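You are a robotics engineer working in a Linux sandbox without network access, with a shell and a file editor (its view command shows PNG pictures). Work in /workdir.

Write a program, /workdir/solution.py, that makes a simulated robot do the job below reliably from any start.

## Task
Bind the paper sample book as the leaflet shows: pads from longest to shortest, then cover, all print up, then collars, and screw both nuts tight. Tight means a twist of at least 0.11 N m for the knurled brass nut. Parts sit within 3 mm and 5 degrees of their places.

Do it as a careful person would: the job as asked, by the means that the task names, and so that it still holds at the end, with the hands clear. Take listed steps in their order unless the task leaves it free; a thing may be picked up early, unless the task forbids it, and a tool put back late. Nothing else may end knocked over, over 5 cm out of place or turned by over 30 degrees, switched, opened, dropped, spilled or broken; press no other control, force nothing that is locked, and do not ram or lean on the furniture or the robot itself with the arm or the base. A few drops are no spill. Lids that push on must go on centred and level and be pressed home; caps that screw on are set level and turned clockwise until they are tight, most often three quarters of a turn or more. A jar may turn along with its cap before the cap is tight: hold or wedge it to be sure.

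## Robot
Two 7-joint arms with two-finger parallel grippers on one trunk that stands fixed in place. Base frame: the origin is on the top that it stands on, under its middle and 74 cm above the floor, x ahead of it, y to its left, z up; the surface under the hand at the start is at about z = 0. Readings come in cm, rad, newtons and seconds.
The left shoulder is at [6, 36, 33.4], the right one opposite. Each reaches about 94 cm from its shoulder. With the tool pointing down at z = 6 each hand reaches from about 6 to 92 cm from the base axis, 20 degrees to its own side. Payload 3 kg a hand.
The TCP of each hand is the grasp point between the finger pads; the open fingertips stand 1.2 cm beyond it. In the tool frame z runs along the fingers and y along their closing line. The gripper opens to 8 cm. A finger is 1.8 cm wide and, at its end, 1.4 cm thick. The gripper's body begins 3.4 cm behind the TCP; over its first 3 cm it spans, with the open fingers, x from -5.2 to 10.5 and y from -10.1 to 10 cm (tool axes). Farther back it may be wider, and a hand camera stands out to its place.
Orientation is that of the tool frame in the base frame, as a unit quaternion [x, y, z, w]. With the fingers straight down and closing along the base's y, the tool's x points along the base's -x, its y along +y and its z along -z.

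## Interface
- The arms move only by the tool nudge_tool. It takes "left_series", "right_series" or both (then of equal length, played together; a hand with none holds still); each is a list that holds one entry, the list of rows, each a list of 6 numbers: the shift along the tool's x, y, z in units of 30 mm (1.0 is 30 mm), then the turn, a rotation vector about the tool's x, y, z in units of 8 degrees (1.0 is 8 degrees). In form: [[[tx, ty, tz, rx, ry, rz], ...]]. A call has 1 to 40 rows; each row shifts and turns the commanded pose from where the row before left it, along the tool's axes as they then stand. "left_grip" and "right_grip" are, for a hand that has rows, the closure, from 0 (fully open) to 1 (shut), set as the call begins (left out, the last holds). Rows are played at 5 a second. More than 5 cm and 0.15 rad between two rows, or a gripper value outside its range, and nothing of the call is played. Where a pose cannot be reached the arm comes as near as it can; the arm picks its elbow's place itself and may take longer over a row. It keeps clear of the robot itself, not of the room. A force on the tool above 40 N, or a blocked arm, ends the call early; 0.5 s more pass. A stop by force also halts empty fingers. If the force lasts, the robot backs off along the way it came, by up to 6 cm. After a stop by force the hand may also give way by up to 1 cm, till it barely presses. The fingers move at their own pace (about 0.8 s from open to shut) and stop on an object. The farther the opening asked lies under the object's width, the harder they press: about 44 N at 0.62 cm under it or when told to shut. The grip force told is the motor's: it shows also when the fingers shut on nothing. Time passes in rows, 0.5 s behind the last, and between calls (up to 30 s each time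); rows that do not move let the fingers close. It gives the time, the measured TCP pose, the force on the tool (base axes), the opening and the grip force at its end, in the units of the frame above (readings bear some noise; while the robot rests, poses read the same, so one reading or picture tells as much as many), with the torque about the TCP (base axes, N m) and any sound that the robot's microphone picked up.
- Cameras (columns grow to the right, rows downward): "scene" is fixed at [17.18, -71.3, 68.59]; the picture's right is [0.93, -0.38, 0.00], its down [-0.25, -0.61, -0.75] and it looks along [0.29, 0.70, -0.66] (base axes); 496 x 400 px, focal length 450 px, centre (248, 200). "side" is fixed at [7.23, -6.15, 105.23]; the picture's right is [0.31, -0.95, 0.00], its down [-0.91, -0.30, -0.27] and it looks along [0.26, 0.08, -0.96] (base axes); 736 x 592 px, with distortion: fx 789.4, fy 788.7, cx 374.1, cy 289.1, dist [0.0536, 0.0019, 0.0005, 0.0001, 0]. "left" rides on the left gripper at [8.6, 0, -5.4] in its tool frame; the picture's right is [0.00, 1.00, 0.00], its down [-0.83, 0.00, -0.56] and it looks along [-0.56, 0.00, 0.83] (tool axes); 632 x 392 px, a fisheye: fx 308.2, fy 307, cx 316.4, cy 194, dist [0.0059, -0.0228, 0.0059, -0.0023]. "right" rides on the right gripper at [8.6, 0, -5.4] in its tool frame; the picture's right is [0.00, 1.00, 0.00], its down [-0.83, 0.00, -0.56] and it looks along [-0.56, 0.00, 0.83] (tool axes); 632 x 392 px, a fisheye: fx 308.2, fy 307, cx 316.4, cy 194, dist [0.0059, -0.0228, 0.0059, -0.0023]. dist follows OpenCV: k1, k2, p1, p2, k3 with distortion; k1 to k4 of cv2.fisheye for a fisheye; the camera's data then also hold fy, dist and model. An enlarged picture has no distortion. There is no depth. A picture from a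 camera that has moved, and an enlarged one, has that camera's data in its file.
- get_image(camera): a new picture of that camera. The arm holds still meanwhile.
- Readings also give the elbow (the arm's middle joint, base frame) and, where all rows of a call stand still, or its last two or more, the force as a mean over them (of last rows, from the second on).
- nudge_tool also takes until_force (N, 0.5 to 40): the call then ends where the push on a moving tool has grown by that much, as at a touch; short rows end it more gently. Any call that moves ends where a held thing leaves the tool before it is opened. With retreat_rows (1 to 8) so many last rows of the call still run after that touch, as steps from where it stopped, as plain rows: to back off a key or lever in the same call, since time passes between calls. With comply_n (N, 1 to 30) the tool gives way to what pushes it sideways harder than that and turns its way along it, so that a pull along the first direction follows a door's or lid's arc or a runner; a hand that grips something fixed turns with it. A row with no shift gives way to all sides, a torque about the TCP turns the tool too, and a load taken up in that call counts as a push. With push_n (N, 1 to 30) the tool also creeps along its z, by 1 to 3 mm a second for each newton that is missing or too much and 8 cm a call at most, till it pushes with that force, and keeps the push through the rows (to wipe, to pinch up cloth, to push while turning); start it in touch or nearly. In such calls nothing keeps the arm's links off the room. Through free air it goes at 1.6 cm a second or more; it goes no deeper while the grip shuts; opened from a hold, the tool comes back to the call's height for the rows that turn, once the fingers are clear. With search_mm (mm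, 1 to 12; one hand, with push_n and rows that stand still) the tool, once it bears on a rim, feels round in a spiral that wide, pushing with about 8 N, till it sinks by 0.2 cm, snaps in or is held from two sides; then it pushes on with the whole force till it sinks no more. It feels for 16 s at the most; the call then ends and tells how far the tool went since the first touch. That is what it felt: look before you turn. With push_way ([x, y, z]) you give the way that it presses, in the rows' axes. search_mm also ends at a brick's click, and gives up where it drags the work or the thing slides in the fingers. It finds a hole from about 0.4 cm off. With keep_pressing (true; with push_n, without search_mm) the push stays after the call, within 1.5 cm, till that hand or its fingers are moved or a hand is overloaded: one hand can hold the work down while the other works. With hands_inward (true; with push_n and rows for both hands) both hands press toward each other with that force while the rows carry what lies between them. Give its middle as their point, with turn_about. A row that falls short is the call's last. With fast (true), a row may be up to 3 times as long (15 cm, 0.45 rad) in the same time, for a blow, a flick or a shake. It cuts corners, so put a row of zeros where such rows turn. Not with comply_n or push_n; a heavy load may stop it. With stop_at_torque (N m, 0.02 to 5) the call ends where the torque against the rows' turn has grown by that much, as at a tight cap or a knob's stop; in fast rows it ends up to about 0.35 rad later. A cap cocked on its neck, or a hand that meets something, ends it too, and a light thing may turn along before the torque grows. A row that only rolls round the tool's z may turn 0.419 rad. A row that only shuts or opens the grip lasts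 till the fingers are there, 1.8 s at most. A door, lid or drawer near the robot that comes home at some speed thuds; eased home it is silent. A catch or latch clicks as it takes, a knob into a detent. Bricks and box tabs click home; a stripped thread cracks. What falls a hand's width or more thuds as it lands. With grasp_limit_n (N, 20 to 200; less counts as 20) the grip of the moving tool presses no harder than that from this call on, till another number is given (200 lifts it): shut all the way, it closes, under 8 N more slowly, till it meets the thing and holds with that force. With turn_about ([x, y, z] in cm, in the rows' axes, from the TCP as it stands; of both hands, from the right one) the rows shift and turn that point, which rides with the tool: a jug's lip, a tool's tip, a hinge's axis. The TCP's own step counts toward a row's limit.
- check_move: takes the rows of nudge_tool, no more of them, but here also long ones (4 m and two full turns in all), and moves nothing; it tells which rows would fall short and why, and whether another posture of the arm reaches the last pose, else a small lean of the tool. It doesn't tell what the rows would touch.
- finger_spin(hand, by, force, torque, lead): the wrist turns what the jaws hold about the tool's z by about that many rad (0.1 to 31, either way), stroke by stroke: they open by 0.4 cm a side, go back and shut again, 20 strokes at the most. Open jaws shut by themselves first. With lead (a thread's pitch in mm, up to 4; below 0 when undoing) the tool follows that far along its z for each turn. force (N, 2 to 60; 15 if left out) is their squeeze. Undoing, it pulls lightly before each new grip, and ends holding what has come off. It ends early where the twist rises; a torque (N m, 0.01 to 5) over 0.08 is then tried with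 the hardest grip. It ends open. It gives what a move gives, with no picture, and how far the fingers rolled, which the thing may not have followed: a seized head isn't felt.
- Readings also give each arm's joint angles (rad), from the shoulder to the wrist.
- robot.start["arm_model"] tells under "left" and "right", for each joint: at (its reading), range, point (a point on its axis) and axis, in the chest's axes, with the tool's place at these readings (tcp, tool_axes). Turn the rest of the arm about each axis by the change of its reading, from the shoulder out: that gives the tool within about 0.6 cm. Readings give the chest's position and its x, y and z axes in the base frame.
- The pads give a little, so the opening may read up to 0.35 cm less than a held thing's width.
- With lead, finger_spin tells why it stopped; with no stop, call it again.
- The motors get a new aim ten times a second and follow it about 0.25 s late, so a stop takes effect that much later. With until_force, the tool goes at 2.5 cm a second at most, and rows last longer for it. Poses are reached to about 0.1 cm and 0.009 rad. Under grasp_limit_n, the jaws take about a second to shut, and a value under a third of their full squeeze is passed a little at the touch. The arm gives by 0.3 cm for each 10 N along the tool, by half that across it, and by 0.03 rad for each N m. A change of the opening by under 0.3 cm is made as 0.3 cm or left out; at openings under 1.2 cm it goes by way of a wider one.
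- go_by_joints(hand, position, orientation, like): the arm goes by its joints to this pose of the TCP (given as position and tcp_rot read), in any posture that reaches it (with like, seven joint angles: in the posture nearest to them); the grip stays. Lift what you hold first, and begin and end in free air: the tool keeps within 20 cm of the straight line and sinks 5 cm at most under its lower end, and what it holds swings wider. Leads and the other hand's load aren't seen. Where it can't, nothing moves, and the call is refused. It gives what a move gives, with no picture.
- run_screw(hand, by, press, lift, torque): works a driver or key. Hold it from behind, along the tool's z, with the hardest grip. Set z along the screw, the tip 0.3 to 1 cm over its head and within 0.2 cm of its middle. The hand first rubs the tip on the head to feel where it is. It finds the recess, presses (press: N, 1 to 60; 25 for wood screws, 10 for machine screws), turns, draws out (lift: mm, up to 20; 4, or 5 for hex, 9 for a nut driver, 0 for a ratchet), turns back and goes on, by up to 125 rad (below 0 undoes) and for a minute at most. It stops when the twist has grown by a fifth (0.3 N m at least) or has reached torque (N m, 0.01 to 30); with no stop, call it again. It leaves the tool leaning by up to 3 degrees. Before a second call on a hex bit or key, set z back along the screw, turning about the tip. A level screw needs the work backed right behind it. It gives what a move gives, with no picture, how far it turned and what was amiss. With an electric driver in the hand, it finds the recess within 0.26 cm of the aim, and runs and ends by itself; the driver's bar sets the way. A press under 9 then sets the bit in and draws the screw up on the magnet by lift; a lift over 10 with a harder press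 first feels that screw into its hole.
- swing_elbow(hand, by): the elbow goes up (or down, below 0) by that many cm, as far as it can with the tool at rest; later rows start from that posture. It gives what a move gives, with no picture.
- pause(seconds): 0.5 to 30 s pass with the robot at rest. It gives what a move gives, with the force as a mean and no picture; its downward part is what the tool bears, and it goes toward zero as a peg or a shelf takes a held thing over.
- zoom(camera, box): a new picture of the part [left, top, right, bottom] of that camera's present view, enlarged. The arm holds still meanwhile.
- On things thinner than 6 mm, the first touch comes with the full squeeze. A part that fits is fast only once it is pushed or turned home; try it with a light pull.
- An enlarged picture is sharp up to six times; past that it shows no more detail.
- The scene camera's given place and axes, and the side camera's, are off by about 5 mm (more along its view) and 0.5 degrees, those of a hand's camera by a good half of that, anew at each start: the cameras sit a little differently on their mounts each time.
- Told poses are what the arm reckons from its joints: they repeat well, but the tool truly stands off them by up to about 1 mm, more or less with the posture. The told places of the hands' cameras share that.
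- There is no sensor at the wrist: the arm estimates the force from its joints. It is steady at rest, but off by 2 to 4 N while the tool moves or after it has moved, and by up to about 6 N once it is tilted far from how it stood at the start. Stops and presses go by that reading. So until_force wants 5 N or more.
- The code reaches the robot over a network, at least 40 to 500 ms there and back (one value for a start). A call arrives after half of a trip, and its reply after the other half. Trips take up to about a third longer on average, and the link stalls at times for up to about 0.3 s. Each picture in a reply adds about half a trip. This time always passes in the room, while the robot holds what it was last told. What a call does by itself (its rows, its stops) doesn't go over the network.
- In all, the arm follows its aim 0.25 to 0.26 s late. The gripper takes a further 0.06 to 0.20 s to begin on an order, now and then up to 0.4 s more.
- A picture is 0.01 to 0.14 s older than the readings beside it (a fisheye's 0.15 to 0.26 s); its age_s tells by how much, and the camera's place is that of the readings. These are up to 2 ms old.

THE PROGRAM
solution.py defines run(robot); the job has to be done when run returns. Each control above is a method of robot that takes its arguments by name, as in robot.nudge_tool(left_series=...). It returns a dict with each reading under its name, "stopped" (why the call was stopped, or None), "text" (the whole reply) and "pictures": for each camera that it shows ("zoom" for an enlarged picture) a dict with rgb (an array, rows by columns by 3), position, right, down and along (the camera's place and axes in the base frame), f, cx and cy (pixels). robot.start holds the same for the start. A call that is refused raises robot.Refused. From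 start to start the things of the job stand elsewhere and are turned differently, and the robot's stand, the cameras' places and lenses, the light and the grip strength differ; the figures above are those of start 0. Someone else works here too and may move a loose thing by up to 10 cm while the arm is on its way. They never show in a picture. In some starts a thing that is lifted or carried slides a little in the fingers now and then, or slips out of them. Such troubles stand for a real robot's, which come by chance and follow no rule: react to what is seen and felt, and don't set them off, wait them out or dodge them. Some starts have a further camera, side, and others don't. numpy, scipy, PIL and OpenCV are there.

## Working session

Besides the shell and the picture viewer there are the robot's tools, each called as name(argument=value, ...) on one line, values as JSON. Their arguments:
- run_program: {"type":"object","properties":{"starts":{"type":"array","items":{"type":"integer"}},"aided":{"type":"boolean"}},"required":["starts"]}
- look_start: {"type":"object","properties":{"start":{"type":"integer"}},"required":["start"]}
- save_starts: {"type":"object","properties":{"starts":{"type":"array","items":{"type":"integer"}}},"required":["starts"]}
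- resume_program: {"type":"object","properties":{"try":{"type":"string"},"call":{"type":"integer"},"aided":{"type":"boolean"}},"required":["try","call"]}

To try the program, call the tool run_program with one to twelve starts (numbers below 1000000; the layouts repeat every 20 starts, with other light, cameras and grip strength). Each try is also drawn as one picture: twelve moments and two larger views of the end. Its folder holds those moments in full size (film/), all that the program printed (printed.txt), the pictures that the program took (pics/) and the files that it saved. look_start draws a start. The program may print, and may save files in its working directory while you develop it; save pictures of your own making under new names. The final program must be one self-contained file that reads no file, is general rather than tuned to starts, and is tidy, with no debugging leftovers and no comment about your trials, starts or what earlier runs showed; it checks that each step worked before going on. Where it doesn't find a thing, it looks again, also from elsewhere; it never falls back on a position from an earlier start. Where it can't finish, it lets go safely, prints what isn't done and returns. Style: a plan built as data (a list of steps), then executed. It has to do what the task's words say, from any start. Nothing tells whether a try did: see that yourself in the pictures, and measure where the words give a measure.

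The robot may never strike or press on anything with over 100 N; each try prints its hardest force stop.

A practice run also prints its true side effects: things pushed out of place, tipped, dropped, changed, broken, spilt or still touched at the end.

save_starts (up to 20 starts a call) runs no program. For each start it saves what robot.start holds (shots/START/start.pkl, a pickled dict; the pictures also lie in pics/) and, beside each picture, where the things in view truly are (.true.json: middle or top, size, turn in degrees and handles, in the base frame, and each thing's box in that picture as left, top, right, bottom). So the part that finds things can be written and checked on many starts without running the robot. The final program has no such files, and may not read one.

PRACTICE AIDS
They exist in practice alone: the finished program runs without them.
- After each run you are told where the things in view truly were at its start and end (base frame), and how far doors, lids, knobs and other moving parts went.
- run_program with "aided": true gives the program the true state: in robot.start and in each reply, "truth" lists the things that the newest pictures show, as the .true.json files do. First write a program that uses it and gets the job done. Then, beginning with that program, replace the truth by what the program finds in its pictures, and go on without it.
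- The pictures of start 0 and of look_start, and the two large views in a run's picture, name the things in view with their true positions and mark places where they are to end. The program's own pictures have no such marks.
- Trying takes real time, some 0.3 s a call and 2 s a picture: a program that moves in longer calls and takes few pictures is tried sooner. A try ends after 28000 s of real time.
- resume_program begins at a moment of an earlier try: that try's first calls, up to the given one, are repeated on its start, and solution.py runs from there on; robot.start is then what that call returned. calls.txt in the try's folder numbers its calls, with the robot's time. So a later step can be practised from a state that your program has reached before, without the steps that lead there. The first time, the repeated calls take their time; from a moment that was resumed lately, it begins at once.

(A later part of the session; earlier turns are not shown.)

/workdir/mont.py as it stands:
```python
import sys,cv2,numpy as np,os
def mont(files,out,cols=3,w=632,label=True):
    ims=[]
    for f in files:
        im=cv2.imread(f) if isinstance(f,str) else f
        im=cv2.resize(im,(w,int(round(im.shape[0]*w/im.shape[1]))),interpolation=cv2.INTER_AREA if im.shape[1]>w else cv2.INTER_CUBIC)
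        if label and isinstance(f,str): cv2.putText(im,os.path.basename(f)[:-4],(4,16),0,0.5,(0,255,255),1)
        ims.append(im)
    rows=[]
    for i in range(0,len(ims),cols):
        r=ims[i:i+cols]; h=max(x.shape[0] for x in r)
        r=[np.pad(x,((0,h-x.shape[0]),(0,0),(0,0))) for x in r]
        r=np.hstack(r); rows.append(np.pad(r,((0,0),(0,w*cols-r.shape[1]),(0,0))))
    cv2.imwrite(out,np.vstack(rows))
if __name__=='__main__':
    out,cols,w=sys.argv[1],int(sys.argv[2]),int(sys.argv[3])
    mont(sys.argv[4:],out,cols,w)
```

```bash
cd /workdir && cat src/f_bench.py
```

```text
# ------------------------------------------------------------------------------------- bench

SURVEY_POSE = Pose((24, 0, 30), pointing_down(0))
PARKING = {"left": Pose((45, 48, 45), pointing_down(0)), "right": Pose((45, -48, 45), pointing_down(0))}
TABLE_MIDDLE, TABLE_SIZE = np.array([36, 0, 1.5]), (54, 104)
AISLE_X = 36
APPROACH = 3.5

FIXED = 1e-3
LOOSE = (1, 1, 1, 12, 12, 6)
LEVEL = (1, 1, 1, FIXED, FIXED, 4)
LYING_FLAT = (1, 1, FIXED, FIXED, FIXED, 4)


class Bench:
    """What is where on the table, how to get about among it, and how to find it."""

    def __init__(self, robot):
        link = Link(robot)
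        self.left = Hand(link, "left", shoulder=(6, 36), middle_yaw=-80)
        self.right = Hand(link, "right", shoulder=(6, -36), middle_yaw=95)
        self.back_board = Thing("back board", Slab(20, SHEET_WIDTH, 0.4), BLACK, MAT_TOP + 0.2)
        self.sheets = [sheet(name, length, 0.6, colour) for name, length, colour in PADS]
        self.sheets.append(sheet("cover", 8.4, 0.3, BLACK))
        self.collars = [Thing("collar", COLLAR, STEEL, COLLAR.half[2]) for _ in POST_OFFSETS]
        self.nuts = [Thing("nut", NUT, BRASS, NUT.half[2]) for _ in POST_OFFSETS]
        self.mat = Thing("mat", Slab(27, 15, MAT_TOP), GREEN, MAT_TOP / 2)
        self.pad_boards, self.cover_board = [pad_board(), pad_board()], cover_board()
        self.leaflet = Thing("leaflet", Slab(42, 29.7, 0.05), WHITE, 0)
        self.supports = [self.mat, *self.pad_boards, self.cover_board]
        self.things = [*self.supports, self.leaflet, self.back_board, *self.sheets, *self.collars, *self.nuts]
        self.book = self.overview = None
        self.mirages = []
        self.back_board.bound = True
        top = -POST_LENGTH - 2 * self.back_board.half[2]
        for layer in (self.back_board, *self.sheets):
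            layer.seat = Pose(top * Z - layer.mouth)
            top += 2 * layer.half[2]
        for y, collar, nut in zip(POST_OFFSETS, self.collars, self.nuts):
            collar.seat, nut.seat = Pose((0, y, top) - collar.mouth), Pose((0, y, -NUT_SLIP_ON) - nut.mouth)

    def set_book(self, pose):
        self.book = pose
        for thing in self.things:
            if thing.bound:
                thing.pose = pose @ thing.seat

    # Getting about

    def blocks(self, *ignored):
        ignored += (self.left.load, self.right.load)
        blocks = [block for thing in self.things if thing.pose and thing not in ignored for block in thing.blocks()]
        posts = POST_OFFSETS if self.book else ()
        return blocks + [Block(self.book @ Pose(y * Y), np.array([0.25, 0.25, 0]), 0.25) for y in posts]

    def has_room(self, tool, opening, thing=None, padding=0.3):
        """Whether the hand fits in at this pose, its fingers on either side of the thing."""
        blocks = self.blocks(thing)
        return (distances(blocks, tool @ np.vstack(finger_parts(opening)), padding).min() > 0.07
                and distances(blocks, tool @ HAND_BODY, 0.3).min() > 0.05)

    @staticmethod
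    def in_aisle(pose, height):
        return Pose((AISLE_X, pose.p[1], height), pose.R)

    def can_reach(self, hand, tool):
        return hand.reaches(self.in_aisle(tool, max(tool.p[2], 10)), tool.shifted(APPROACH * Z), tool)

    def routes(self, start, goal):
        """Ways from one pose to another, short and low ones first."""
        routes = [[goal]]
        for height in (6, 8, 10, 12, 15, 20, 32):
            if height >= min(start.p[2], goal.p[2]):
                up, down = (pose.at_height(max(height, pose.p[2])) for pose in (start, goal))
                out, back = self.in_aisle(start, height), self.in_aisle(goal, height)
                routes += [[*via, goal] for via in ([up, down], [out, down], [up, back], [out, back],
                                                    [up, out, back, down])]
        return sorted(routes, key=lambda route: max(pose.p[2] for pose in route) + sum(
            np.linalg.norm(b.p - a.p) for a, b in zip([start, *route], route)))

    def travel(self, hand, goal, opening=None):
        """Take the hand, with its load, to the goal by a way that is clear."""
        points = [HAND_BODY, *finger_parts(hand.opening), *finger_parts(opening or hand.opening)]
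        points = np.vstack(points + ([hand.hold @ hand.load.grid] if hand.load else []))
        blocks = self.blocks()

        def clearance(poses):
            return distances(blocks, np.array([pose @ points for pose in poses]), 0.3).min()

        needed = min(1.0, clearance([hand.aim, goal]) - 0.1)
        clear = (route for route in self.routes(hand.aim, goal) if clearance(hand.path(route, 1.5)) >= needed)
        for route in itertools.islice(clear, 10):
            if hand.reaches(*route):
                with_pauses = [pose for corner in route for pose in (corner, corner)]
                hand.move(*with_pauses, step=2.5 if hand.load else 4.0, opening=opening)
                return
        raise Setback(f"the {hand.side} hand has no clear way")

    def park(self, hand):
        if np.linalg.norm(hand.aim.p - PARKING[hand.side].p) > 2:
            self.travel(hand, PARKING[hand.side])
            hand.keep_posture()

    def stand_over(self, hand, point, spot, yaw):
        """Bring the hand to where the point lies at this spot of the tool's frame, or as nearly as it can."""
        for pitch, rise, swing in itertools.product((0, 25, -15), (0, 4), (0, -20, 20, -60, -100)):
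            R = pointing_down(yaw + swing, pitch)
            tool = Pose(point - R @ spot + rise * Z, R)
            if self.has_room(tool.shifted(-Z), FULL_OPENING, padding=1) and hand.reaches(self.in_aisle(tool, 15), tool):
                self.travel(hand, tool)
                return
        raise Setback(f"the {hand.side} hand cannot get a view")

    # Finding the large things

    def survey(self):
        """Look over the whole table from above, and bring the places of the large things up to date."""
        self.park(self.right)
        self.travel(self.left, SURVEY_POSE, opening=1.5)
        self.left.keep_posture()
        self.overview = self.left.look()
        for thing in self.sheets:
            if not thing.bound:
                thing.pose = self.spot(thing)
        for support in self.supports:
            support.pose = self.spot(support, hidden_by=self.sheets + self.supports)
        self.find_leaflet()
        self.find_book()

    def spot(self, thing, hidden_by=()):
        """The pose of a flat thing in the overview: where it last was or, failing that, anywhere."""
        def merit(match):
            return match.score + 0.4 * view.colour_contrast(thing, match.pose)

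        view = self.overview.without(other.pose @ other.corners for other in hidden_by
                                     if other.pose and other is not thing)
        matches = [fit([view], thing.shape, thing.pose, LYING_FLAT, 0.6)] if thing.pose else []
        if not matches or merit(matches[0]) < 0.7:
            chart = view.from_above(TABLE_MIDDLE, TABLE_SIZE, 4.5)
            turns = [level((*view.camera.p[:2], thing.height), yaw) for yaw in range(0, 180, 3)]
            matches += [fit([view], thing.shape, start.pose @ Pose(slide * X), LYING_FLAT, 0.6)
                        for start in search(chart, thing.shape, turns, thing.colour, count=3, apart=2.5)
                        for slide in (-0.9, 0, 0.9)]
        best = max(matches, key=merit)
        if merit(best) < 0.3:
            raise Setback(f"the {thing.name} is not to be seen")
        if thing.pose and abs(wrap(best.pose.yaw - thing.pose.yaw)) > 90:
            return end_for_end(best.pose)
        return best.pose

    def find_leaflet(self):
        """The leaflet leans back from the far side of the table; its foot gives it away."""
        if self.leaflet.pose is None:
            foot, slope = Slab(42, 3, 0.05), turn(X, LEAFLET_SLOPE)
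            far_side = TABLE_MIDDLE + TABLE_SIZE[0] / 3 * X
            turns = [Pose(far_side, turn(Z, yaw) @ slope).at_height(1.5 * slope[2, 1]) for yaw in range(-110, -69, 2)]
            feet = search(self.overview.from_above(TABLE_MIDDLE, TABLE_SIZE, 4.5), foot, turns, WHITE, count=6, apart=1.5)
            starts = [match.pose @ Pose((self.leaflet.half[1] - 1.5) * Y) for match in feet]
        else:
            starts = [self.leaflet.pose]
        self.leaflet.pose = best_of(fit([self.overview], self.leaflet.shape, start, LYING_FLAT, 1.0)
                                    for start in starts).pose

    def find_book(self):
        if self.book and self.match_posts(self.left, self.book, play=0.8).score > 0.55:
            return
        top = [layer for layer in (self.back_board, *self.sheets) if layer.bound][-1]
        outline = self.spot(top)
        guesses = [(pose @ top.seat.inverse).at_height(TIP_HEIGHT) for pose in (outline, end_for_end(outline))]
        match = best_of(self.match_posts(self.left, guess, play=2.0) for guess in guesses)
        if match.score < 0.4:
            raise Setback("the posts are not to be seen")
        self.set_book(match.pose)

    def posts_in_sight(self):
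        """What shows of the posts' upper ends just now."""
        return Group(*[(NUT, nut.seat.p) if nut.bound else (post_tip(0.9 if collar.bound else THREAD_LENGTH), y * Y)
                       for y, collar, nut in zip(POST_OFFSETS, self.collars, self.nuts)])

    def match_posts(self, hand, guess, play, depth=0.0):
        """Find the posts within `play` cm of the guess and within `depth` cm along the line of sight."""
        shape = self.posts_in_sight()
        view = hand.look(guess @ box_corners(shape.half + play / 2))
        if hand.load:
            view.cover(hand.pose @ hand.hold @ hand.load.corners)
        ray = unit(guess.p - view.camera.p)
        poses = [guess] + [level(guess.p + d * ray, guess.yaw + swing)
                           for d in np.arange(-depth, depth + 0.1, 0.25) for swing in (0, -3, 3, -7, 7)]
        return identify([view], shape, poses, (0.5, 0.5, depth + FIXED, FIXED, FIXED, 3), play, good=0.75)

    def locate_posts(self, hand):
        match = self.match_posts(hand, self.book, play=1.5, depth=0.25)
        if match.score < 0.5 or abs(match.pose.p[2] - TIP_HEIGHT) > 0.4:
            raise Setback("the posts are not where they were")
        self.set_book(match.pose)

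    def calibrate(self, hand):
        """Seen from all round, the posts show how the hand's camera is shifted on its mount."""
        facing = self.book.yaw - (180 if hand is self.left else 0)
        rows, offsets, yaws = [], [], []
        for swing in (100, 35, -35, -100):
            self.stand_over(hand, self.book.p, (2, 0, 4), facing + swing)
            match = self.match_posts(hand, self.book, play=2.0, depth=1.0)
            if match.score < 0.55:
                raise Setback("the posts are not where they were")
            rows.append(np.hstack([(hand.pose @ hand.mount).R, -np.eye(3)[:, :2]]))
            offsets.append(TIP_HEIGHT * Z - match.pose.p)
            yaws.append(match.pose.yaw)
        rows, offsets = np.vstack(rows), np.concatenate(offsets)
        solution = np.linalg.lstsq(rows, offsets, rcond=None)[0]
        if np.abs(rows @ solution - offsets).max() > 0.15:
            raise Setback("the views of the posts disagree")
        hand.mount, hand.calibrated = hand.mount @ Pose(solution[:3]), True
        self.set_book(level((*solution[3:], TIP_HEIGHT), yaws[1]))

    # Finding the loose parts

    def refine(self, thing, views, poses, play):
        """Fit a loose part in any attitude; if it may as well be lying flat on what is under it, take it so."""
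        free = identify(views, thing.shape, poses, LOOSE, play, good=0.75)
        flat = fit(views, thing.shape, level(free.pose.p, free.pose.yaw), LEVEL, 0.25)
        if flat.score < free.score - 0.06:
            return free
        under = surface_heights(self.blocks(thing), flat.pose @ (thing.grid * (0.3 if thing.is_round else 0.8)))
        resting = flat.pose.at_height(under.max() + thing.half[2])
        return Match(resting, flat.score) if abs(resting.p[2] - flat.pose.p[2]) < 0.4 else flat

    def find_sheet(self, thing):
        """Spot the sheet in the overview, then enlarge it to tell its ends apart and see how it lies."""
        outline = self.spot(thing)
        view = self.left.look(outline @ (thing.corners * 1.15))
        match = best_of(self.refine(thing, [view], leanings(pose), play=1.5) for pose in (outline, end_for_end(outline)))
        if match.score < 0.45:
            raise Setback(f"the {thing.name} is not to be made out")
        thing.pose = match.pose

    def stretches(self, near):
        """The parts of the table to sweep for small things, each from above and aslant, nearest first."""
        middle = self.cover_board.pose.p * (1, 1, 0) + 0.7 * Z
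        looks = [(middle + (x, y, 0), spot, delay) for x in (0, -17) for y in (-9, 9, -27, 27)
                 for spot, delay in (((1, 0, 16), 0), ((-5, 0, 9), 7))]
        return [look[:2] for look in sorted(looks, key=lambda look: np.linalg.norm(look[0] - near) + look[2])]

    def sweep_for(self, parts, near, stretches):
        """Search for collars and nuts, stretch by stretch, until each has a convincing place."""
        kinds = {part.shape: part for part in parts}
        taken = [other.pose.p for other in self.collars + self.nuts if other.pose and other not in parts]
        sightings, found = [], {}
        for middle, spot in self.stretches(near)[:stretches]:
            self.stand_over(self.left, middle, spot, 0)
            for tile in (middle - 4.5 * Y, middle + 4.5 * Y):
                view = self.left.look(tile + box_corners((8.5, 5.5, 0)))
                patch = view.from_above(tile, (20, 12), 18)
                for shape, kind in kinds.items():
                    for start in search(patch, shape, attitudes(shape, tile), kind.colour, count=4, apart=1.3):
                        match = fit([view], shape, start.pose, (0.3, 0.3, 0.3, 10, 10, 10), 0.2)
                        doubt = 0.12 * sum(np.linalg.norm(match.pose.p - p) < 1.2 for p in self.mirages)
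                        sightings.append((shape, Match(match.pose, match.score - doubt)))
            found = share_out(parts, sightings, taken)
            if len(found) == len(parts) and min(match.score for match in found.values()) > 0.66:
                break
        for part in parts:
            part.pose = found[part].pose if part in found else None

    def find_small_part(self, part):
        """Take two close views of a collar or nut; where it is not, search for it and try again."""
        for _ in range(4):
            near = (part.pose or self.cover_board.pose).p
            if part.pose:
                views = []
                for spot in ((-2, -2, 7), (1, 4, 6)):
                    self.stand_over(self.left, near, spot, 0)
                    views.append(self.left.look(near + box_corners((1.5, 1.5, 1))))
                match = self.refine(part, views, [part.pose, *attitudes(part.shape, near, thorough=True)], play=1.2)
                if match.score > 0.62:
                    part.pose = match.pose
                    return
                self.mirages.append(near)
            self.sweep_for([part], near, stretches=16)
        raise Setback(f"a {part.name} is not to be found")


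def end_for_end(pose):
    return pose @ Pose(R=turn(Z, 180))


def leanings(pose):
    """The pose of a sheet, and ways in which it might instead lie propped on something."""
    return [pose] + [pose @ Pose(R=turn(axis, angle)) for axis in (X, Y) for angle in (-30, -12, 12, 30)]


def attitudes(shape, point, thorough=False):
    """Ways in which a collar or nut may lie at this point."""
    tilts = (25, 47, 68, 90) if thorough else (47, 90) if shape is COLLAR else (90,)
    turns = [np.eye(3)] + ([turn(Y, 180)] if shape is NUT else [])
    turns += [turn(Z, yaw) @ turn(Y, tilt) for tilt in tilts
              for yaw in range(0, 180 if shape is COLLAR and tilt == 90 else 360, 20)]
    return [Pose(point, R) for R in turns]


def share_out(parts, sightings, taken):
    """Give each part the best sighting of its shape that is not at a place already taken."""
    found, taken = {}, list(taken)
    for shape, match in sorted(sightings, key=lambda sighting: -sighting[1].score):
        wanting = [part for part in parts if part.shape is shape and part not in found]
        if wanting and match.score > 0.45 and all(np.linalg.norm(match.pose.p - p) > 1.4 for p in taken):
            found[wanting[0]] = match
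            taken.append(match.pose.p)
    return found
```

```bash
cd /workdir && cat src/g_job.py
```

```text
# ---------------------------------------------------------------------------------- handling

Grasp = namedtuple("Grasp", "cost hold opening")
Grasp.__doc__ = "A way to take a thing: `hold` is its pose in the tool, `opening` that of the fingers on the way in."

GRIP_FORCE = 32
PITCHES = (0, 10, 20, 30, 40, 50, -10, -25)


def sheet_grasps(thing, offsets, facings):
    """Across the sheet at these offsets from its middle, the camera toward its holes (180) or away (0)."""
    depths = ((min(0.35, 1.5 * thing.half[2]), 0), (0.1, 0.6), (-0.12, 1.2))
    best_view = np.clip(4 * (thing.mouth[0] - 4), 0, 18)
    for offset, facing, pitch, (depth, shallowness), opening in itertools.product(
            offsets, facings, PITCHES, depths, (7.0, 6.3)):
        R = pointing_down(facing, pitch)
        ahead = turn(Z, facing) @ -X
        p = offset * X - 0.9 * np.sin(np.radians(pitch)) * ahead + (finger_drop(pitch) - depth - thing.half[2]) * Z
        cost = abs(offset - 0.4) / 3 + abs(pitch - best_view) / 40 + shallowness + (7 - opening) / 2
        yield Grasp(cost, Pose(p, R).inverse, opening)


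def upright_grasps(part):
    """From straight above, so that the grooves in the fingers centre the collar or nut."""
    heights = (0.18, 0.35) if part.shape is COLLAR else (0.4, 0.65, 0.95)
    for yaw, height, play in itertools.product(range(-190, 41, 10), heights, (1.0, 0.55)):
        tool = Pose(part.pose.p + (FINGER_REACH + height - part.half[2]) * Z, pointing_down(yaw))
        cost = abs(yaw) / 200 + 2 * (height - heights[0]) + (1 - play)
        yield Grasp(cost, tool.inverse @ level(part.pose.p, 0), 2 * part.half[0] + play)


def righting_grasps(part):
    """Across a tipped collar or nut, pitched so that pitching back stands it up."""
    tipped = heading(part.pose.R[:, 2])
    for yaw, pitch, height, play in itertools.product((tipped, tipped + 180), PITCHES, (0.15, 0.3), (1.0, 0.55)):
        R = pointing_down(yaw, pitch)
        below = min(part.depth(part.pose.R) - height, 0.65)
        lowest_corner = R @ (-np.sign(pitch) * FINGER_HALF_WIDTH, 0, FINGER_REACH)
        contact = lowest_corner * (0.4, 0.4, 1) + R @ (0, 0, 0.6) * (0.6, 0.6, 0) + below * Z
        hold = Pose(part.pose.p - contact, R).inverse @ part.pose
        lean = part.lean(pointing_down(0, righting_pitch(part, hold)) @ hold.R)
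        yield Grasp(lean / 10 + abs(pitch) / 60 + height + (1 - play), hold, 2 * part.half[0] + play)


def righting_pitch(part, hold):
    return min(range(-25, 51, 5), key=lambda pitch: part.lean(pointing_down(0, pitch) @ hold.R))


class Handler(Bench):
    """Picking things up and putting them down."""

    def choose_grasp(self, hand, thing, grasps, destinations):
        """The best grasp with room for the hand, from which it can also get to one of the destinations."""
        def reachable(tool):
            key = tuple(np.round(np.r_[tool.p[:2] / 1.5, rotvec(tool.R) * 8]))
            if key not in known:
                known[key] = self.can_reach(hand, tool)
            return known[key]

        def cost(option):
            grasp, _, tightness = option
            repeats = sum(np.abs(grasp.hold.R - tried.R).max() < 0.1 for tried in thing.tried_grasps)
            return grasp.cost + tightness + 0.3 * repeats + hand.strain(thing.pose @ grasp.hold.inverse)

        known = {}
        options = [(grasp, *room) for grasp in grasps for room in ((0.45, 0), (0.2, 0.5), (0.05, 1.5))]
        for grasp, padding, _ in sorted(options, key=cost):
            tool = thing.pose @ grasp.hold.inverse
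            if self.has_room(tool, grasp.opening, thing, padding) and reachable(tool):
                if any(reachable(goal) for goal in itertools.islice(destinations(thing, grasp.hold), 4)):
                    return grasp
        return None

    def pick_up(self, hand, thing, grasp):
        self.travel(hand, (thing.pose @ grasp.hold.inverse).shifted(APPROACH * Z), opening=grasp.opening)
        self.last_look(hand, thing)
        tool = thing.pose @ grasp.hold.inverse
        if not self.has_room(tool.shifted(0.1 * Z), grasp.opening, thing, padding=0):
            raise Setback(f"there is no room for the fingers at the {thing.name}")
        thing.tried_grasps.append(grasp.hold)
        hand.settle(tool.shifted(1.6 * Z), tolerance=0.1)
        short = hand.feel(hand.aim.shifted(-1.6 * Z))
        if short > 0.35:
            raise Setback(f"the fingers landed on something beside the {thing.name}")
        if short:
            hand.move(hand.aim.shifted(0.12 * Z))
        hand.close(GRIP_FORCE)
        if not -0.4 < hand.opening - 2 * thing.half[1] < 0.15:
            hand.open(grasp.opening)
            raise Setback(f"the fingers did not close on the {thing.name}")
        hand.load, hand.hold = thing, grasp.hold
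        threaded = np.linalg.norm((self.book.inverse @ thing.pose @ thing.mouth - thing.seat @ thing.mouth)[:2]) < 0.5
        lift = TIP_HEIGHT + 1 - (thing.pose @ thing.mouth)[2] if threaded else 0
        hand.move(hand.aim.shifted(max(lift, APPROACH) * Z), step=0.8)

    def last_look(self, hand, thing):
        """Just above the thing, make sure that it is still there and take its exact place."""
        if thing.is_round:
            view = hand.look(thing.pose.p + box_corners((1.5, 1.5, 1)))
            match = identify([view], thing.shape, [thing.pose], (0.5, 0.5) + (FIXED,) * 4, play=0.8, good=0.65)
        else:
            view = hand.look()
            match = self.refine(thing, [view], [thing.pose], play=1.2)
            for board in (*self.pad_boards, self.cover_board):
                if np.linalg.norm(board.pose.p - thing.pose.p) < board.half[0]:
                    board.pose = fit([view], board.shape, board.pose, (0.1, 0.1) + (FIXED,) * 3 + (0.3,), 0.4).pose
        if match.score < 0.45:
            raise Setback(f"the {thing.name} is no longer where it was")
        thing.pose = match.pose

    def check_load(self, hand):
        """Measure how the load sits in the fingers; it may have slid or pivoted."""
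        thing, tool = hand.load, hand.pose
        held = tool @ hand.hold
        if thing.is_round:
            view = hand.look(held.p + box_corners((1, 1, 1)))
        else:
            front = thing.grid[(hand.hold @ thing.grid)[:, 0] > -1.5]
            view = hand.look(held @ front)
        pivot = tool @ (0, 0, 0.8)
        poses = [held.turned(turn(tool.R[:, 1], angle), pivot) for angle in (0, -4, 4, -9, 9, -15, 15, -24, 24)]
        freedom = (0.4, 0.1, 0.4, FIXED, 6, FIXED) if thing.is_round else (0.5, 0.1, 0.4, 1, 6, 1)
        match = identify([view], thing.shape, poses, freedom, play=1.2, good=0.65, axes=tool.R)
        if match.score < 0.4:
            raise Setback(f"the {thing.name} sits askew in the fingers")
        hand.hold = tool.inverse @ match.pose

    def resting_places(self, thing, hold):
        """Tool poses at which a thing, held like this, can be left lying tidily; the nearest first."""
        blocks = self.blocks(thing)
        if thing.is_round:
            pitch = righting_pitch(thing, hold)
            spots = [self.cover_board.pose.p + (x, y, 0) for x in range(-8, 5, 2) for y in range(-26, 27, 2)]
            for spot in sorted(spots, key=lambda spot: np.linalg.norm(spot - thing.pose.p)):
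                ground = surface_heights(blocks, spot + 2 * thing.grid)
                for yaw in (0, -180, -90) if np.ptp(ground) < 0.05 else ():
                    R = pointing_down(yaw, pitch)
                    height = max(finger_drop(pitch), thing.depth(R @ hold.R) - (R @ hold.p)[2]) + ground.max() + 0.12
                    tool = Pose(spot - R @ hold.p, R).at_height(height)
                    if self.has_room(tool, 3.0, thing, padding=1.0):
                        yield tool
            return
        slots = [level(board.pose @ (x, 0, 0), board.pose.yaw + swing) for board in self.pad_boards
                 for x in MIDDLE_SLOTS for swing in (90, -90) if abs(wrap(board.pose.yaw + swing - self.book.yaw)) < 90]
        for slot in sorted(slots, key=lambda slot: np.linalg.norm(slot.p - thing.pose.p)):
            tool = slot.at_height(thing.height) @ hold.inverse
            vacant = surface_heights(blocks, slot @ (1.1 * thing.grid)).max() < RAIL_TOP + 0.1
            if vacant and self.has_room(tool.shifted(0.2 * Z), 7.0, thing, padding=0.1):
                yield tool

    def put_down(self, hand):
        thing = hand.load
        places = itertools.islice(self.resting_places(thing, hand.hold), 8)
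        tool = next((tool for tool in places if self.can_reach(hand, tool)), None)
        if tool is None:
            raise Setback(f"there is no place to put the {thing.name} down")
        self.travel(hand, tool.shifted(APPROACH * Z))
        hand.move(tool.shifted(1.2 * Z), step=0.8)
        hand.feel(tool.shifted(0.05 * Z))
        hand.open(2 * thing.half[1] + 1.3)
        left_at = tool @ hand.hold
        thing.pose = Pose(left_at.p) if thing.is_round else left_at
        hand.move(hand.aim.shifted(APPROACH * Z), step=0.8)

    def rearrange(self, thing, grasps):
        """Move a thing that lies awkwardly to where the left hand can take it as it needs to."""
        for hand, other in ((self.left, self.right), (self.right, self.left)):
            self.park(other)
            grasp = self.choose_grasp(hand, thing, grasps, self.resting_places)
            if grasp:
                if not hand.calibrated:
                    self.calibrate(hand)
                self.pick_up(hand, thing, grasp)
                self.check_load(hand)
                self.put_down(hand)
                return
        raise Setback(f"neither hand can get at the {thing.name}")

    def clear_hands(self):
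        """Put down whatever is held, and raise both hands out of the way."""
        for hand in (self.left, self.right):
            if not hand.load and hand.read("gripper_force") > 5:
                hand.open(min(hand.opening + 0.8, FULL_OPENING))
            heights = [z for z in (14, 11, 8) if z > hand.aim.p[2]]
            raised = next((pose for pose in map(hand.aim.at_height, heights) if hand.reaches(pose)), None)
            if raised:
                hand.move(raised, step=0.8)
            if hand.load:
                self.put_down(hand)


# ----------------------------------------------------------------------------------- binding

ENTRY_DEPTH = 0.9
STROKE = 50


class Binder(Handler):
    """The steps of the job. Each begins with a fresh look, so that it can be repeated after a setback."""

    def get_bearings(self):
        for hand in (self.right, self.left):
            if self.book is None and hand.aim.p[2] < 32:
                hand.move(hand.aim.at_height(33))
        self.survey()
        self.calibrate(self.left)
        self.survey()
        if (self.cover_board.pose.inverse @ self.sheets[-1].pose.p)[0] < 0:
            self.cover_board.pose = end_for_end(self.cover_board.pose)
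        self.sweep_for(self.collars + self.nuts, self.cover_board.pose.p, stretches=4)

    def over_seat(self, thing, hold, height):
        """The tool pose that holds the thing level over its seat, with its mouth at this height over the tips."""
        target = self.book @ thing.seat.at_height(height + thing.half[2])
        if not thing.is_round:
            return target @ hold.inverse
        R = pointing_down(self.book.yaw - 90 + (STROKE if thing.shape is NUT else -STROKE) * 0.8)
        R = aligning(R @ hold.R[:, 2], Z) @ R
        return Pose(target.p - R @ hold.p, R)

    def release_pose(self, thing, hold):
        """As low over the seat as the fingers can go."""
        tool = self.over_seat(thing, hold, (thing.seat @ thing.mouth)[2])
        overhang = (self.book @ thing.seat @ thing.mouth)[2] - (tool @ finger_parts(0)[0])[:, 2].min()
        return tool.shifted(max(overhang + 0.2, 0) * Z)

    def seat_places(self, thing, hold):
        tool = self.release_pose(thing, hold)
        return [tool] if thing.is_round or self.has_room(tool, 7.2, thing) else []

    def load_height(self):
        """How far the mouth of the left hand's load is over the tips."""
        return (self.book.inverse @ self.left.pose @ self.left.hold @ self.left.load.mouth)[2]

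    def sight_posts(self):
        """Hold the load beside the posts, where the camera sees past it, and measure both."""
        hand, thing = self.left, self.left.load
        above = self.over_seat(thing, hand.hold, 0.9 + 0.9 * self.nuts[0].bound)
        ahead = unit(above.R[:, 0] * (1, 1, 0))
        tips = self.book @ box_corners((0.4, 2.2, 0.45)) - 0.45 * Z
        for back, aside in ((2.4, 0), (3.4, 0), (4.5, 0), (5.5, 0), (0, 6.8), (0, -6.8)):
            tool = above.shifted(aside * above.R[:, 1] - back * ahead)
            view = hand.lens_at(tool)
            view.cover(tool @ hand.hold @ thing.corners)
            if view.sees(tips).all() and hand.reaches(self.in_aisle(tool, tool.p[2]), tool):
                self.travel(hand, tool)
                self.check_load(hand)
                self.locate_posts(hand)
                return
        raise Setback(f"the {thing.name} hides the posts")

    def enter(self, depth):
        """Bring the load down over the posts' tips by this much."""
        hand, thing = self.left, self.left.load
        for miss in ((0, 0), (0, 0), (0.12, 0), (-0.12, 0), (0, 0.12), (0, -0.12)):
            self.sight_posts()
            above = self.over_seat(thing, hand.hold, 0.4).shifted(self.book.R[:, :2] @ miss)
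            hand.move(above.at_height(hand.aim.p[2]), step=1.5)
            hand.settle(above, hand.hold @ thing.mouth)
            hand.feel(hand.aim.shifted(-(0.4 + depth) * Z), step=0.08)
            self.check_load(hand)
            if self.load_height() < -0.6 * depth:
                return
            hand.move(hand.aim.shifted((1 + depth) * Z), step=0.4)
        raise Setback(f"the {thing.name} will not go onto the posts")

    def pass_shoulder(self):
        """A hole's rim catches where the thread meets the shank, so ease the load past it with a slight sway."""
        hand, thing = self.left, self.left.load
        for _ in range(4):
            drop = self.load_height() + THREAD_LENGTH + 0.3
            rows = np.arange(1, 33)
            hand.play([hand.aim.shifted(0.13 * np.sin(row * np.pi / 4) * self.book.R[:, 0] - drop * row / 32 * Z)
                       for row in rows])
            self.check_load(hand)
            if self.load_height() < -THREAD_LENGTH - 0.15:
                return
            hand.settle(self.over_seat(thing, hand.hold, -ENTRY_DEPTH), hand.hold @ thing.mouth)
        raise Setback(f"the {thing.name} sticks on the posts")

    def slide_on(self):
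        """Thread the sheet or collar that the left hand holds, let go of it at its seat and see that it lies there."""
        hand, thing = self.left, self.left.load
        self.enter(ENTRY_DEPTH)
        self.pass_shoulder()
        release = hand.aim.at_height(self.release_pose(thing, hand.hold).p[2])
        if hand.feel(release, step=0.25, force=8) > 0.6:
            raise Setback(f"the {thing.name} does not slide down the posts")
        self.let_go_and_check()

    def let_go_and_check(self):
        hand, thing = self.left, self.left.load
        hand.open(2 * thing.half[1] + (0.8 if thing.is_round else 1.6))
        thing.pose = self.book @ thing.seat
        raised = hand.aim.shifted(APPROACH * Z)
        hand.move(raised, raised, step=0.8)
        view = hand.look(thing.pose.p + box_corners((1.5, 1.5, 1)) if thing.is_round else None)
        freedom = (0.1, 0.1, 0.5, 1, 1, FIXED) if thing.is_round else LOOSE
        match = identify([view], thing.shape, [thing.pose], freedom, play=0.8, good=0.6)
        thing.pose = match.pose
        if match.score < 0.4 or not self.confirm_seated(thing):
            raise Setback(f"the {thing.name} did not settle in its place")

    def confirm_seated(self, thing):
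        off = self.book.inverse @ thing.pose @ thing.mouth - thing.seat @ thing.mouth
        level_enough = (thing.lean(thing.pose.R) < 12 if thing.is_round else
                        thing.pose.tilt < 3 and abs(wrap(thing.pose.yaw - self.book.yaw)) < 5)
        thing.bound = bool(np.hypot(*off[:2]) < 0.5 and abs(off[2]) < 0.25 and level_enough)
        self.set_book(self.book)
        return thing.bound

    def add_sheet(self, index):
        thing = self.sheets[index]
        for _ in range(3):
            self.survey()
            self.find_sheet(thing)
            if self.confirm_seated(thing):
                return
            grasps = sheet_grasps(thing, (0, 0.7, -0.7, 1.4, -1.4), [180])
            grasp = self.choose_grasp(self.left, thing, grasps, self.seat_places)
            if grasp:
                self.pick_up(self.left, thing, grasp)
                self.slide_on()
                return
            reach = thing.half[0] - 1
            self.rearrange(thing, list(sheet_grasps(thing, np.linspace(-reach, reach, int(reach) * 2 + 1), [180, 0])))
        raise Setback(f"the {thing.name} cannot be taken the right way round")

    def fetch(self, part):
        """Get a collar or nut upright into the left hand. False if it turns out to be in its place already."""
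        for _ in range(4):
            self.survey()
            self.find_small_part(part)
            if self.confirm_seated(part):
                return False
            if part.lean(part.pose.R) < 8:
                part.pose = Pose(part.pose.p)
                grasp = self.choose_grasp(self.left, part, upright_grasps(part), self.seat_places)
                if grasp:
                    self.pick_up(self.left, part, grasp)
                    return True
            self.rearrange(part, list(righting_grasps(part)))
        raise Setback(f"the {part.name} cannot be stood upright")

    def add_collar(self, index):
        if self.fetch(self.collars[index]):
            self.slide_on()

    def add_nut(self, index):
        hand = self.left
        if self.fetch(self.nuts[index]):
            self.enter(NUT_SLIP_ON + 0.05)
            self.let_go_and_check()

    def withdraw(self):
        self.clear_hands()
        self.park(self.right)
        self.park(self.left)

    def carry_out(self, step):
        for attempt in range(ATTEMPTS):
            try:
                if attempt:
                    self.clear_hands()
                step.action(self, *step.arguments)
                return True
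            except Setback as setback:
                print(f"{step.title}: {setback}")
        return False


# -------------------------------------------------------------------------------------- plan

Step = namedtuple("Step", "title action arguments")

ATTEMPTS = 6
SHEET_NAMES = [name for name, _, _ in PADS] + ["cover"]
POST_NAMES = ["first", "second"]
PLAN = [
    Step("find the parts", Binder.get_bearings, ()),
    *[Step(f"put on the {name}", Binder.add_sheet, (i,)) for i, name in enumerate(SHEET_NAMES)],
    *[Step(f"put on the {name} collar", Binder.add_collar, (i,)) for i, name in enumerate(POST_NAMES)],
    *[Step(f"put on the {name} nut", Binder.add_nut, (i,)) for i, name in enumerate(POST_NAMES)],
    Step("take the hands away", Binder.withdraw, ()),
]


def run(robot):
    binder = Binder(robot)
    for index, step in enumerate(PLAN):
        if not binder.carry_out(step):
            binder.carry_out(PLAN[-1])
            print("Not done:", "; ".join(step.title for step in PLAN[index:]))
            return
    print("The book is bound and both nuts are tight.")
```

```bash
cd /workdir && cat src/z_debug.py dev.py ls.sh; ls runs/025_start0 | head -40
```

```text
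# ======================= development appendix =======================
import os, pickle, sys, time, traceback
_CFG = dict(resume=None, stop=None, pics=True, skip=())
#CFG#
_LOG = open('log.txt', 'w'); _T0 = time.time(); _S = dict(calls=0, pic=0, binder=None)
os.makedirs('dbg', exist_ok=True)
def _f(v, n=2): return '[' + ' '.join(('%.*f' % (n, x)) for x in np.ravel(v)) + ']'
def _log(*a): print(*a, file=_LOG, flush=True)
def _who(skip=2):
    f = sys._getframe(skip); names = []
    while f and len(names) < 3:
        n = f.f_code.co_name
        if not n.startswith(('_', '<')) and n not in ('call', 'drive', 'play', 'move', 'best_of', 'carry_out', 'run'): names.append(n)
        f = f.f_back
    return '<'.join(names)
_call0 = Link.call
def _call(self, control, **a):
    try: r = _call0(self, control, **a)
    except Setback as e:
        _log('  REFUSED', control, str(e)[:300]); raise
    _S['calls'] += 1
    if control == 'check_move':
        if 'fall short' in r['text']: _log('  chk-no', _who(), r['text'][:130].replace('\n', ' '))
    elif control in ('zoom', 'get_image'):
        if 'truth' in r: _S['truth'] = r['truth']
    else:
        h = a.get('hand') or ('left' if 'left_series' in a else 'right')
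        R = Rotation.from_quat(r[h + '_tcp_rot']).as_matrix()
        _log('  #%d %s %s t%.0f %s y%.0f p%.0f o%.2f/%.0f F%s M%s' % (_S['calls'], h[0], _who(), r['clock'], _f(r[h + '_position']), wrap(heading(R[:, 1]) - 90), np.degrees(np.arcsin(R[2, 0])),
             r[h + '_opening'], r[h + '_gripper_force'], _f(r[h + '_force'], 0), _f(r[h + '_moment'])), ('STOP ' + r['stopped'][:90]) if r['stopped'] else '', r.get('sound') or '',
             r['text'][:r['text'].find('clock')][:300] + r['text'][-200:] if control == 'finger_spin' else '', _f(r[h + '_joint angles']) if 'travel' in _who() or control == 'go_by_joints' else '')
    return r
Link.call = _call
def _draw(view, shape, pose, text):
    im = view.rgb[..., ::-1].copy()
    for u in view.drawn(shape, pose)[1]: cv2.circle(im, (int(u[0] * 16), int(u[1] * 16)), 14, (255, 0, 255), -1, cv2.LINE_AA, 4)
    cv2.putText(im, text, (3, 16), 0, 0.55, (0, 0, 0), 4); cv2.putText(im, text, (3, 16), 0, 0.55, (255, 255, 255), 1)
    return im
def _near(pose):
    T = [t for t in _S.get('truth') or [] if 'leaflet' not in t['name']]
    if not T: return ''
    t = min(T, key=lambda t: np.linalg.norm(pose.p - t['centre']))
    return 'vs %s %s y%.0f T%s' % (t['name'][:12], _f(pose.p - t['centre']), t['yaw'], t['tilt'])
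def _report(tag, views, shape, m, dt, extra=None):
    _S['pic'] += 1
    _log('  fit%03d %s s%.2f %s y%.1f T%.1f %.1fs' % (_S['pic'], tag, m.score, _f(m.pose.p), m.pose.yaw, m.pose.tilt, dt), _near(m.pose) if not isinstance(shape, Group) else '')
    if _CFG['pics']:
        cv2.imwrite('dbg/%03d_%s.jpg' % (_S['pic'], tag.split('<')[0]), np.hstack([_draw(v, shape, m.pose, '%d %s %.2f' % (_S['pic'], tag[:30], m.score)) for v in views]))
        vs = [dict(rgb=cv2.imencode('.jpg', v.rgb, [1, 96])[1], free=cv2.imencode('.png', v.free)[1], p=v.camera.p, R=v.camera.R, focal=v.focal, centre=v.centre, dist=v.dist) for v in views]
        sd = ('slab', shape.half, shape.holes) if isinstance(shape, Slab) else ('nut' if shape is NUT else 'collar',) if isinstance(shape, Turned) else ('group', [(s.z, s.r, s is NUT, o) for s, o in shape.members])
        pickle.dump(dict(views=vs, shape=sd, pose=(m.pose.p, m.pose.R), score=m.score, extra=extra, truth=_S.get('truth')), open('dbg/%03d.pkl' % _S['pic'], 'wb'))
_identify0 = identify
def identify(views, shape, poses, freedom, play, good, axes=np.eye(3)):
    t = time.time(); m = _identify0(views, shape, poses, freedom, play, good, axes)
    _report(_who(), views, shape, m, time.time() - t, dict(poses=[(p.p, p.R) for p in poses], freedom=freedom, play=play, good=good, axes=axes)); return m
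def _wrap(cls, name, after):
    f0 = getattr(cls, name)
    def _w(self, *a, **k):
        t = time.time(); r = f0(self, *a, **k); after(self, a, r, time.time() - t); return r
    setattr(cls, name, _w)
def _after_survey(b, a, r, dt):
    _S['pic'] += 1; im = b.overview.rgb[..., ::-1].copy(); im = cv2.resize(im, None, fx=2, fy=2)
    for t in b.things:
        if t.pose:
            for u in b.overview.drawn(t.shape, t.pose)[1] * 2 + 0.5: cv2.circle(im, (int(u[0] * 16), int(u[1] * 16)), 12, (255, 0, 255), -1, cv2.LINE_AA, 4)
    cv2.imwrite('dbg/%03d_survey.jpg' % _S['pic'], im)
    _log('  survey%03d %.1fs' % (_S['pic'], dt), ' '.join('%s%s%.0f' % (t.name[0], _f(t.pose.p[:2], 1), t.pose.yaw) for t in b.supports + [b.leaflet]), 'book', _f(b.book.p), '%.1f' % b.book.yaw)
_wrap(Bench, 'survey', _after_survey)
_wrap(Bench, 'calibrate', lambda b, a, r, dt: _log('  calibrated', a[0].side, _f(a[0].mount.p), _f(b.book.p)))
_wrap(Bench, 'refine', lambda b, a, r, dt: _log('  refined', a[0].name, '%.2f' % r.score, _f(r.pose.p), 'y%.1f T%.1f' % (r.pose.yaw, r.pose.tilt)))
_wrap(Bench, 'sweep_for', lambda b, a, r, dt: _log('  swept %.0fs' % dt, [(p.name, _f(p.pose.p), round(p.pose.tilt)) if p.pose else None for p in a[0]]))
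_share0 = share_out
def share_out(parts, sightings, taken):
    r = _share0(parts, sightings, taken); _log('  share', [(p.name, round(m.score, 2), _f(m.pose.p, 1)) for p, m in r.items()]); return r
_wrap(Handler, 'choose_grasp', lambda b, a, r, dt: _log('  grasp %.1fs' % dt, a[0].side, a[1].name, r and ('cost %.2f' % r.cost, _f(r.hold.inverse.p), 'pitch %.0f' % np.degrees(np.arcsin((a[1].pose @ r.hold.inverse).R[2, 0])), r.opening)))
_wrap(Handler, 'check_load', lambda b, a, r, dt: _log('  hold', _f(a[0].hold.p), 'mouth', _f(b.book.inverse @ a[0].pose @ a[0].hold @ a[0].load.mouth)))
def _plain(o):
    if isinstance(o, Pose): return ('P', o.p, o.R)
    return o
def _unplain(o): return Pose(o[1], o[2]) if isinstance(o, tuple) and o and isinstance(o[0], str) and o[0] == 'P' else o
def _save(b, i):
    st = dict(index=i, calls=_S['calls'], book=_plain(b.book), things=[(_plain(t.pose), _plain(t.seat), t.bound) for t in b.things],
              hands=[{k: _plain(getattr(h, k)) for k in ('aim', 'lens', 'mount', 'calibrated', 'posture')} for h in (b.left, b.right)])
    pickle.dump(st, open('state%02d.pkl' % i, 'wb'))
_carry0 = Binder.carry_out
class _Stop(Exception): pass
def _carry(self, step):
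    i = PLAN.index(step)
    if _S.get('state'):
        st = _S['state']
        if i < st['index']: return True
        _S['state'] = None; _S['calls'] = st['calls']; self.book = _unplain(st['book'])
        for t, (p, s, bd) in zip(self.things, st['things']): t.pose, t.seat, t.bound = _unplain(p), _unplain(s), bd
        for h, d in zip((self.left, self.right), st['hands']):
            for k, v in d.items(): setattr(h, k, _unplain(v))
        if '_experiment' in globals(): _experiment(self); raise _Stop
    if i in _CFG['skip']: return True
    if _CFG['stop'] is not None and i >= _CFG['stop']: raise _Stop
    _save(self, i); _log('== STEP %d %s calls %d clock %.0f real %.0f' % (i, step.title, _S['calls'], self.left.link.reading['clock'], time.time() - _T0))
    return _carry0(self, step)
Binder.carry_out = _carry
_sb0 = Setback.__init__
def _sb(self, *a): _sb0(self, *a); _log('!! SETBACK', *a)
Setback.__init__ = _sb
_run0 = run
def run(robot):
    if _CFG['resume']:
        _S['state'] = pickle.load(open('/workdir/runs/' + _CFG['resume'], 'rb'))
        robot.start['pictures'] = {s: h['lens'] for s, h in zip(('left', 'right'), _S['state']['hands'])}
    try: _run0(robot)
    except _Stop: pass
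    except Exception:
        _log(traceback.format_exc()); raise
    _log('== END real %.0f' % (time.time() - _T0))
import glob,pickle,time,sys,os
_src=''.join(open(f).read() for f in sorted(glob.glob('/workdir/src/[a-y]_*.py')))
exec(compile(_src,'src','exec'))
from mont import mont
np.set_printoptions(precision=3,suppress=True,linewidth=200)
def load(f): return pickle.load(open(sorted(glob.glob(f))[0],'rb'))
def mkview(c,mount=None):
    cam=Pose(c['position'],Rotation.from_matrix(np.column_stack([c['right'],c['down'],c['along']])).as_matrix())
    if mount is not None: cam=cam@mount
    v=View(c['rgb'],cam,np.array([c['f'],c.get('fy',c['f'])]),np.array([c['cx'],c['cy']])-0.5,c.get('dist'))
    if c.get('dist') is not None: v.free[c['rgb'].max(axis=2)<6]=0
    return v
def draw(view,items,crop=None,w=None):
    im=view.rgb[...,::-1].copy(); k=1
    allp=[]
    if crop is not None:
        pts=np.vstack([view.project(p@s.visible_edges(p.inverse@view.camera.p)[:,:3]) for s,p in items])
        c=(pts.min(0)+pts.max(0))/2; h=np.ptp(pts,axis=0).max()/2*crop+2; k=(w or 400)/(2*h)
        M=np.array([[k,0,-k*(c[0]-h)],[0,k,-k*(c[1]-h)]]); im=cv2.warpAffine(im,M,((w or 400),)*2,flags=cv2.INTER_CUBIC)
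    else: M=np.array([[1,0,0],[0,1,0.]])
    for (s,p),col in zip(items,itertools.cycle([(255,0,255),(255,255,0),(0,255,255),(0,0,255)])):
        for u in view.drawn(s,p)[1]:
            q=M@np.r_[u,1]; cv2.circle(im,(int(q[0]*16),int(q[1]*16)),14,col,-1,cv2.LINE_AA,4)
    return im
def label(im,t):
    cv2.putText(im,t,(3,14),0,0.45,(0,0,0),3); cv2.putText(im,t,(3,14),0,0.45,(255,255,255),1); return im
def tr(c,n): return [t for t in c['truth0'] if n in t['name']]
#!/bin/bash
# compact log view: ls.sh run [pattern]
grep -E "${2:-STEP|SETBACK|REFUSED|STOP|END|Trace|Error}" /workdir/runs/$1*/log.txt -h | sed 's/ *$//' | cut -c1-${3:-170}
calls.txt
dbg
film
film.png
log.txt
pics
printed.txt
solution.py
state00.pkl
state01.pkl
state02.pkl
state03.pkl
state04.pkl
state05.pkl
state06.pkl
state07.pkl
state08.pkl
state09.pkl
state10.pkl
state11.pkl
state12.pkl
state13.pkl
state14.pkl
```

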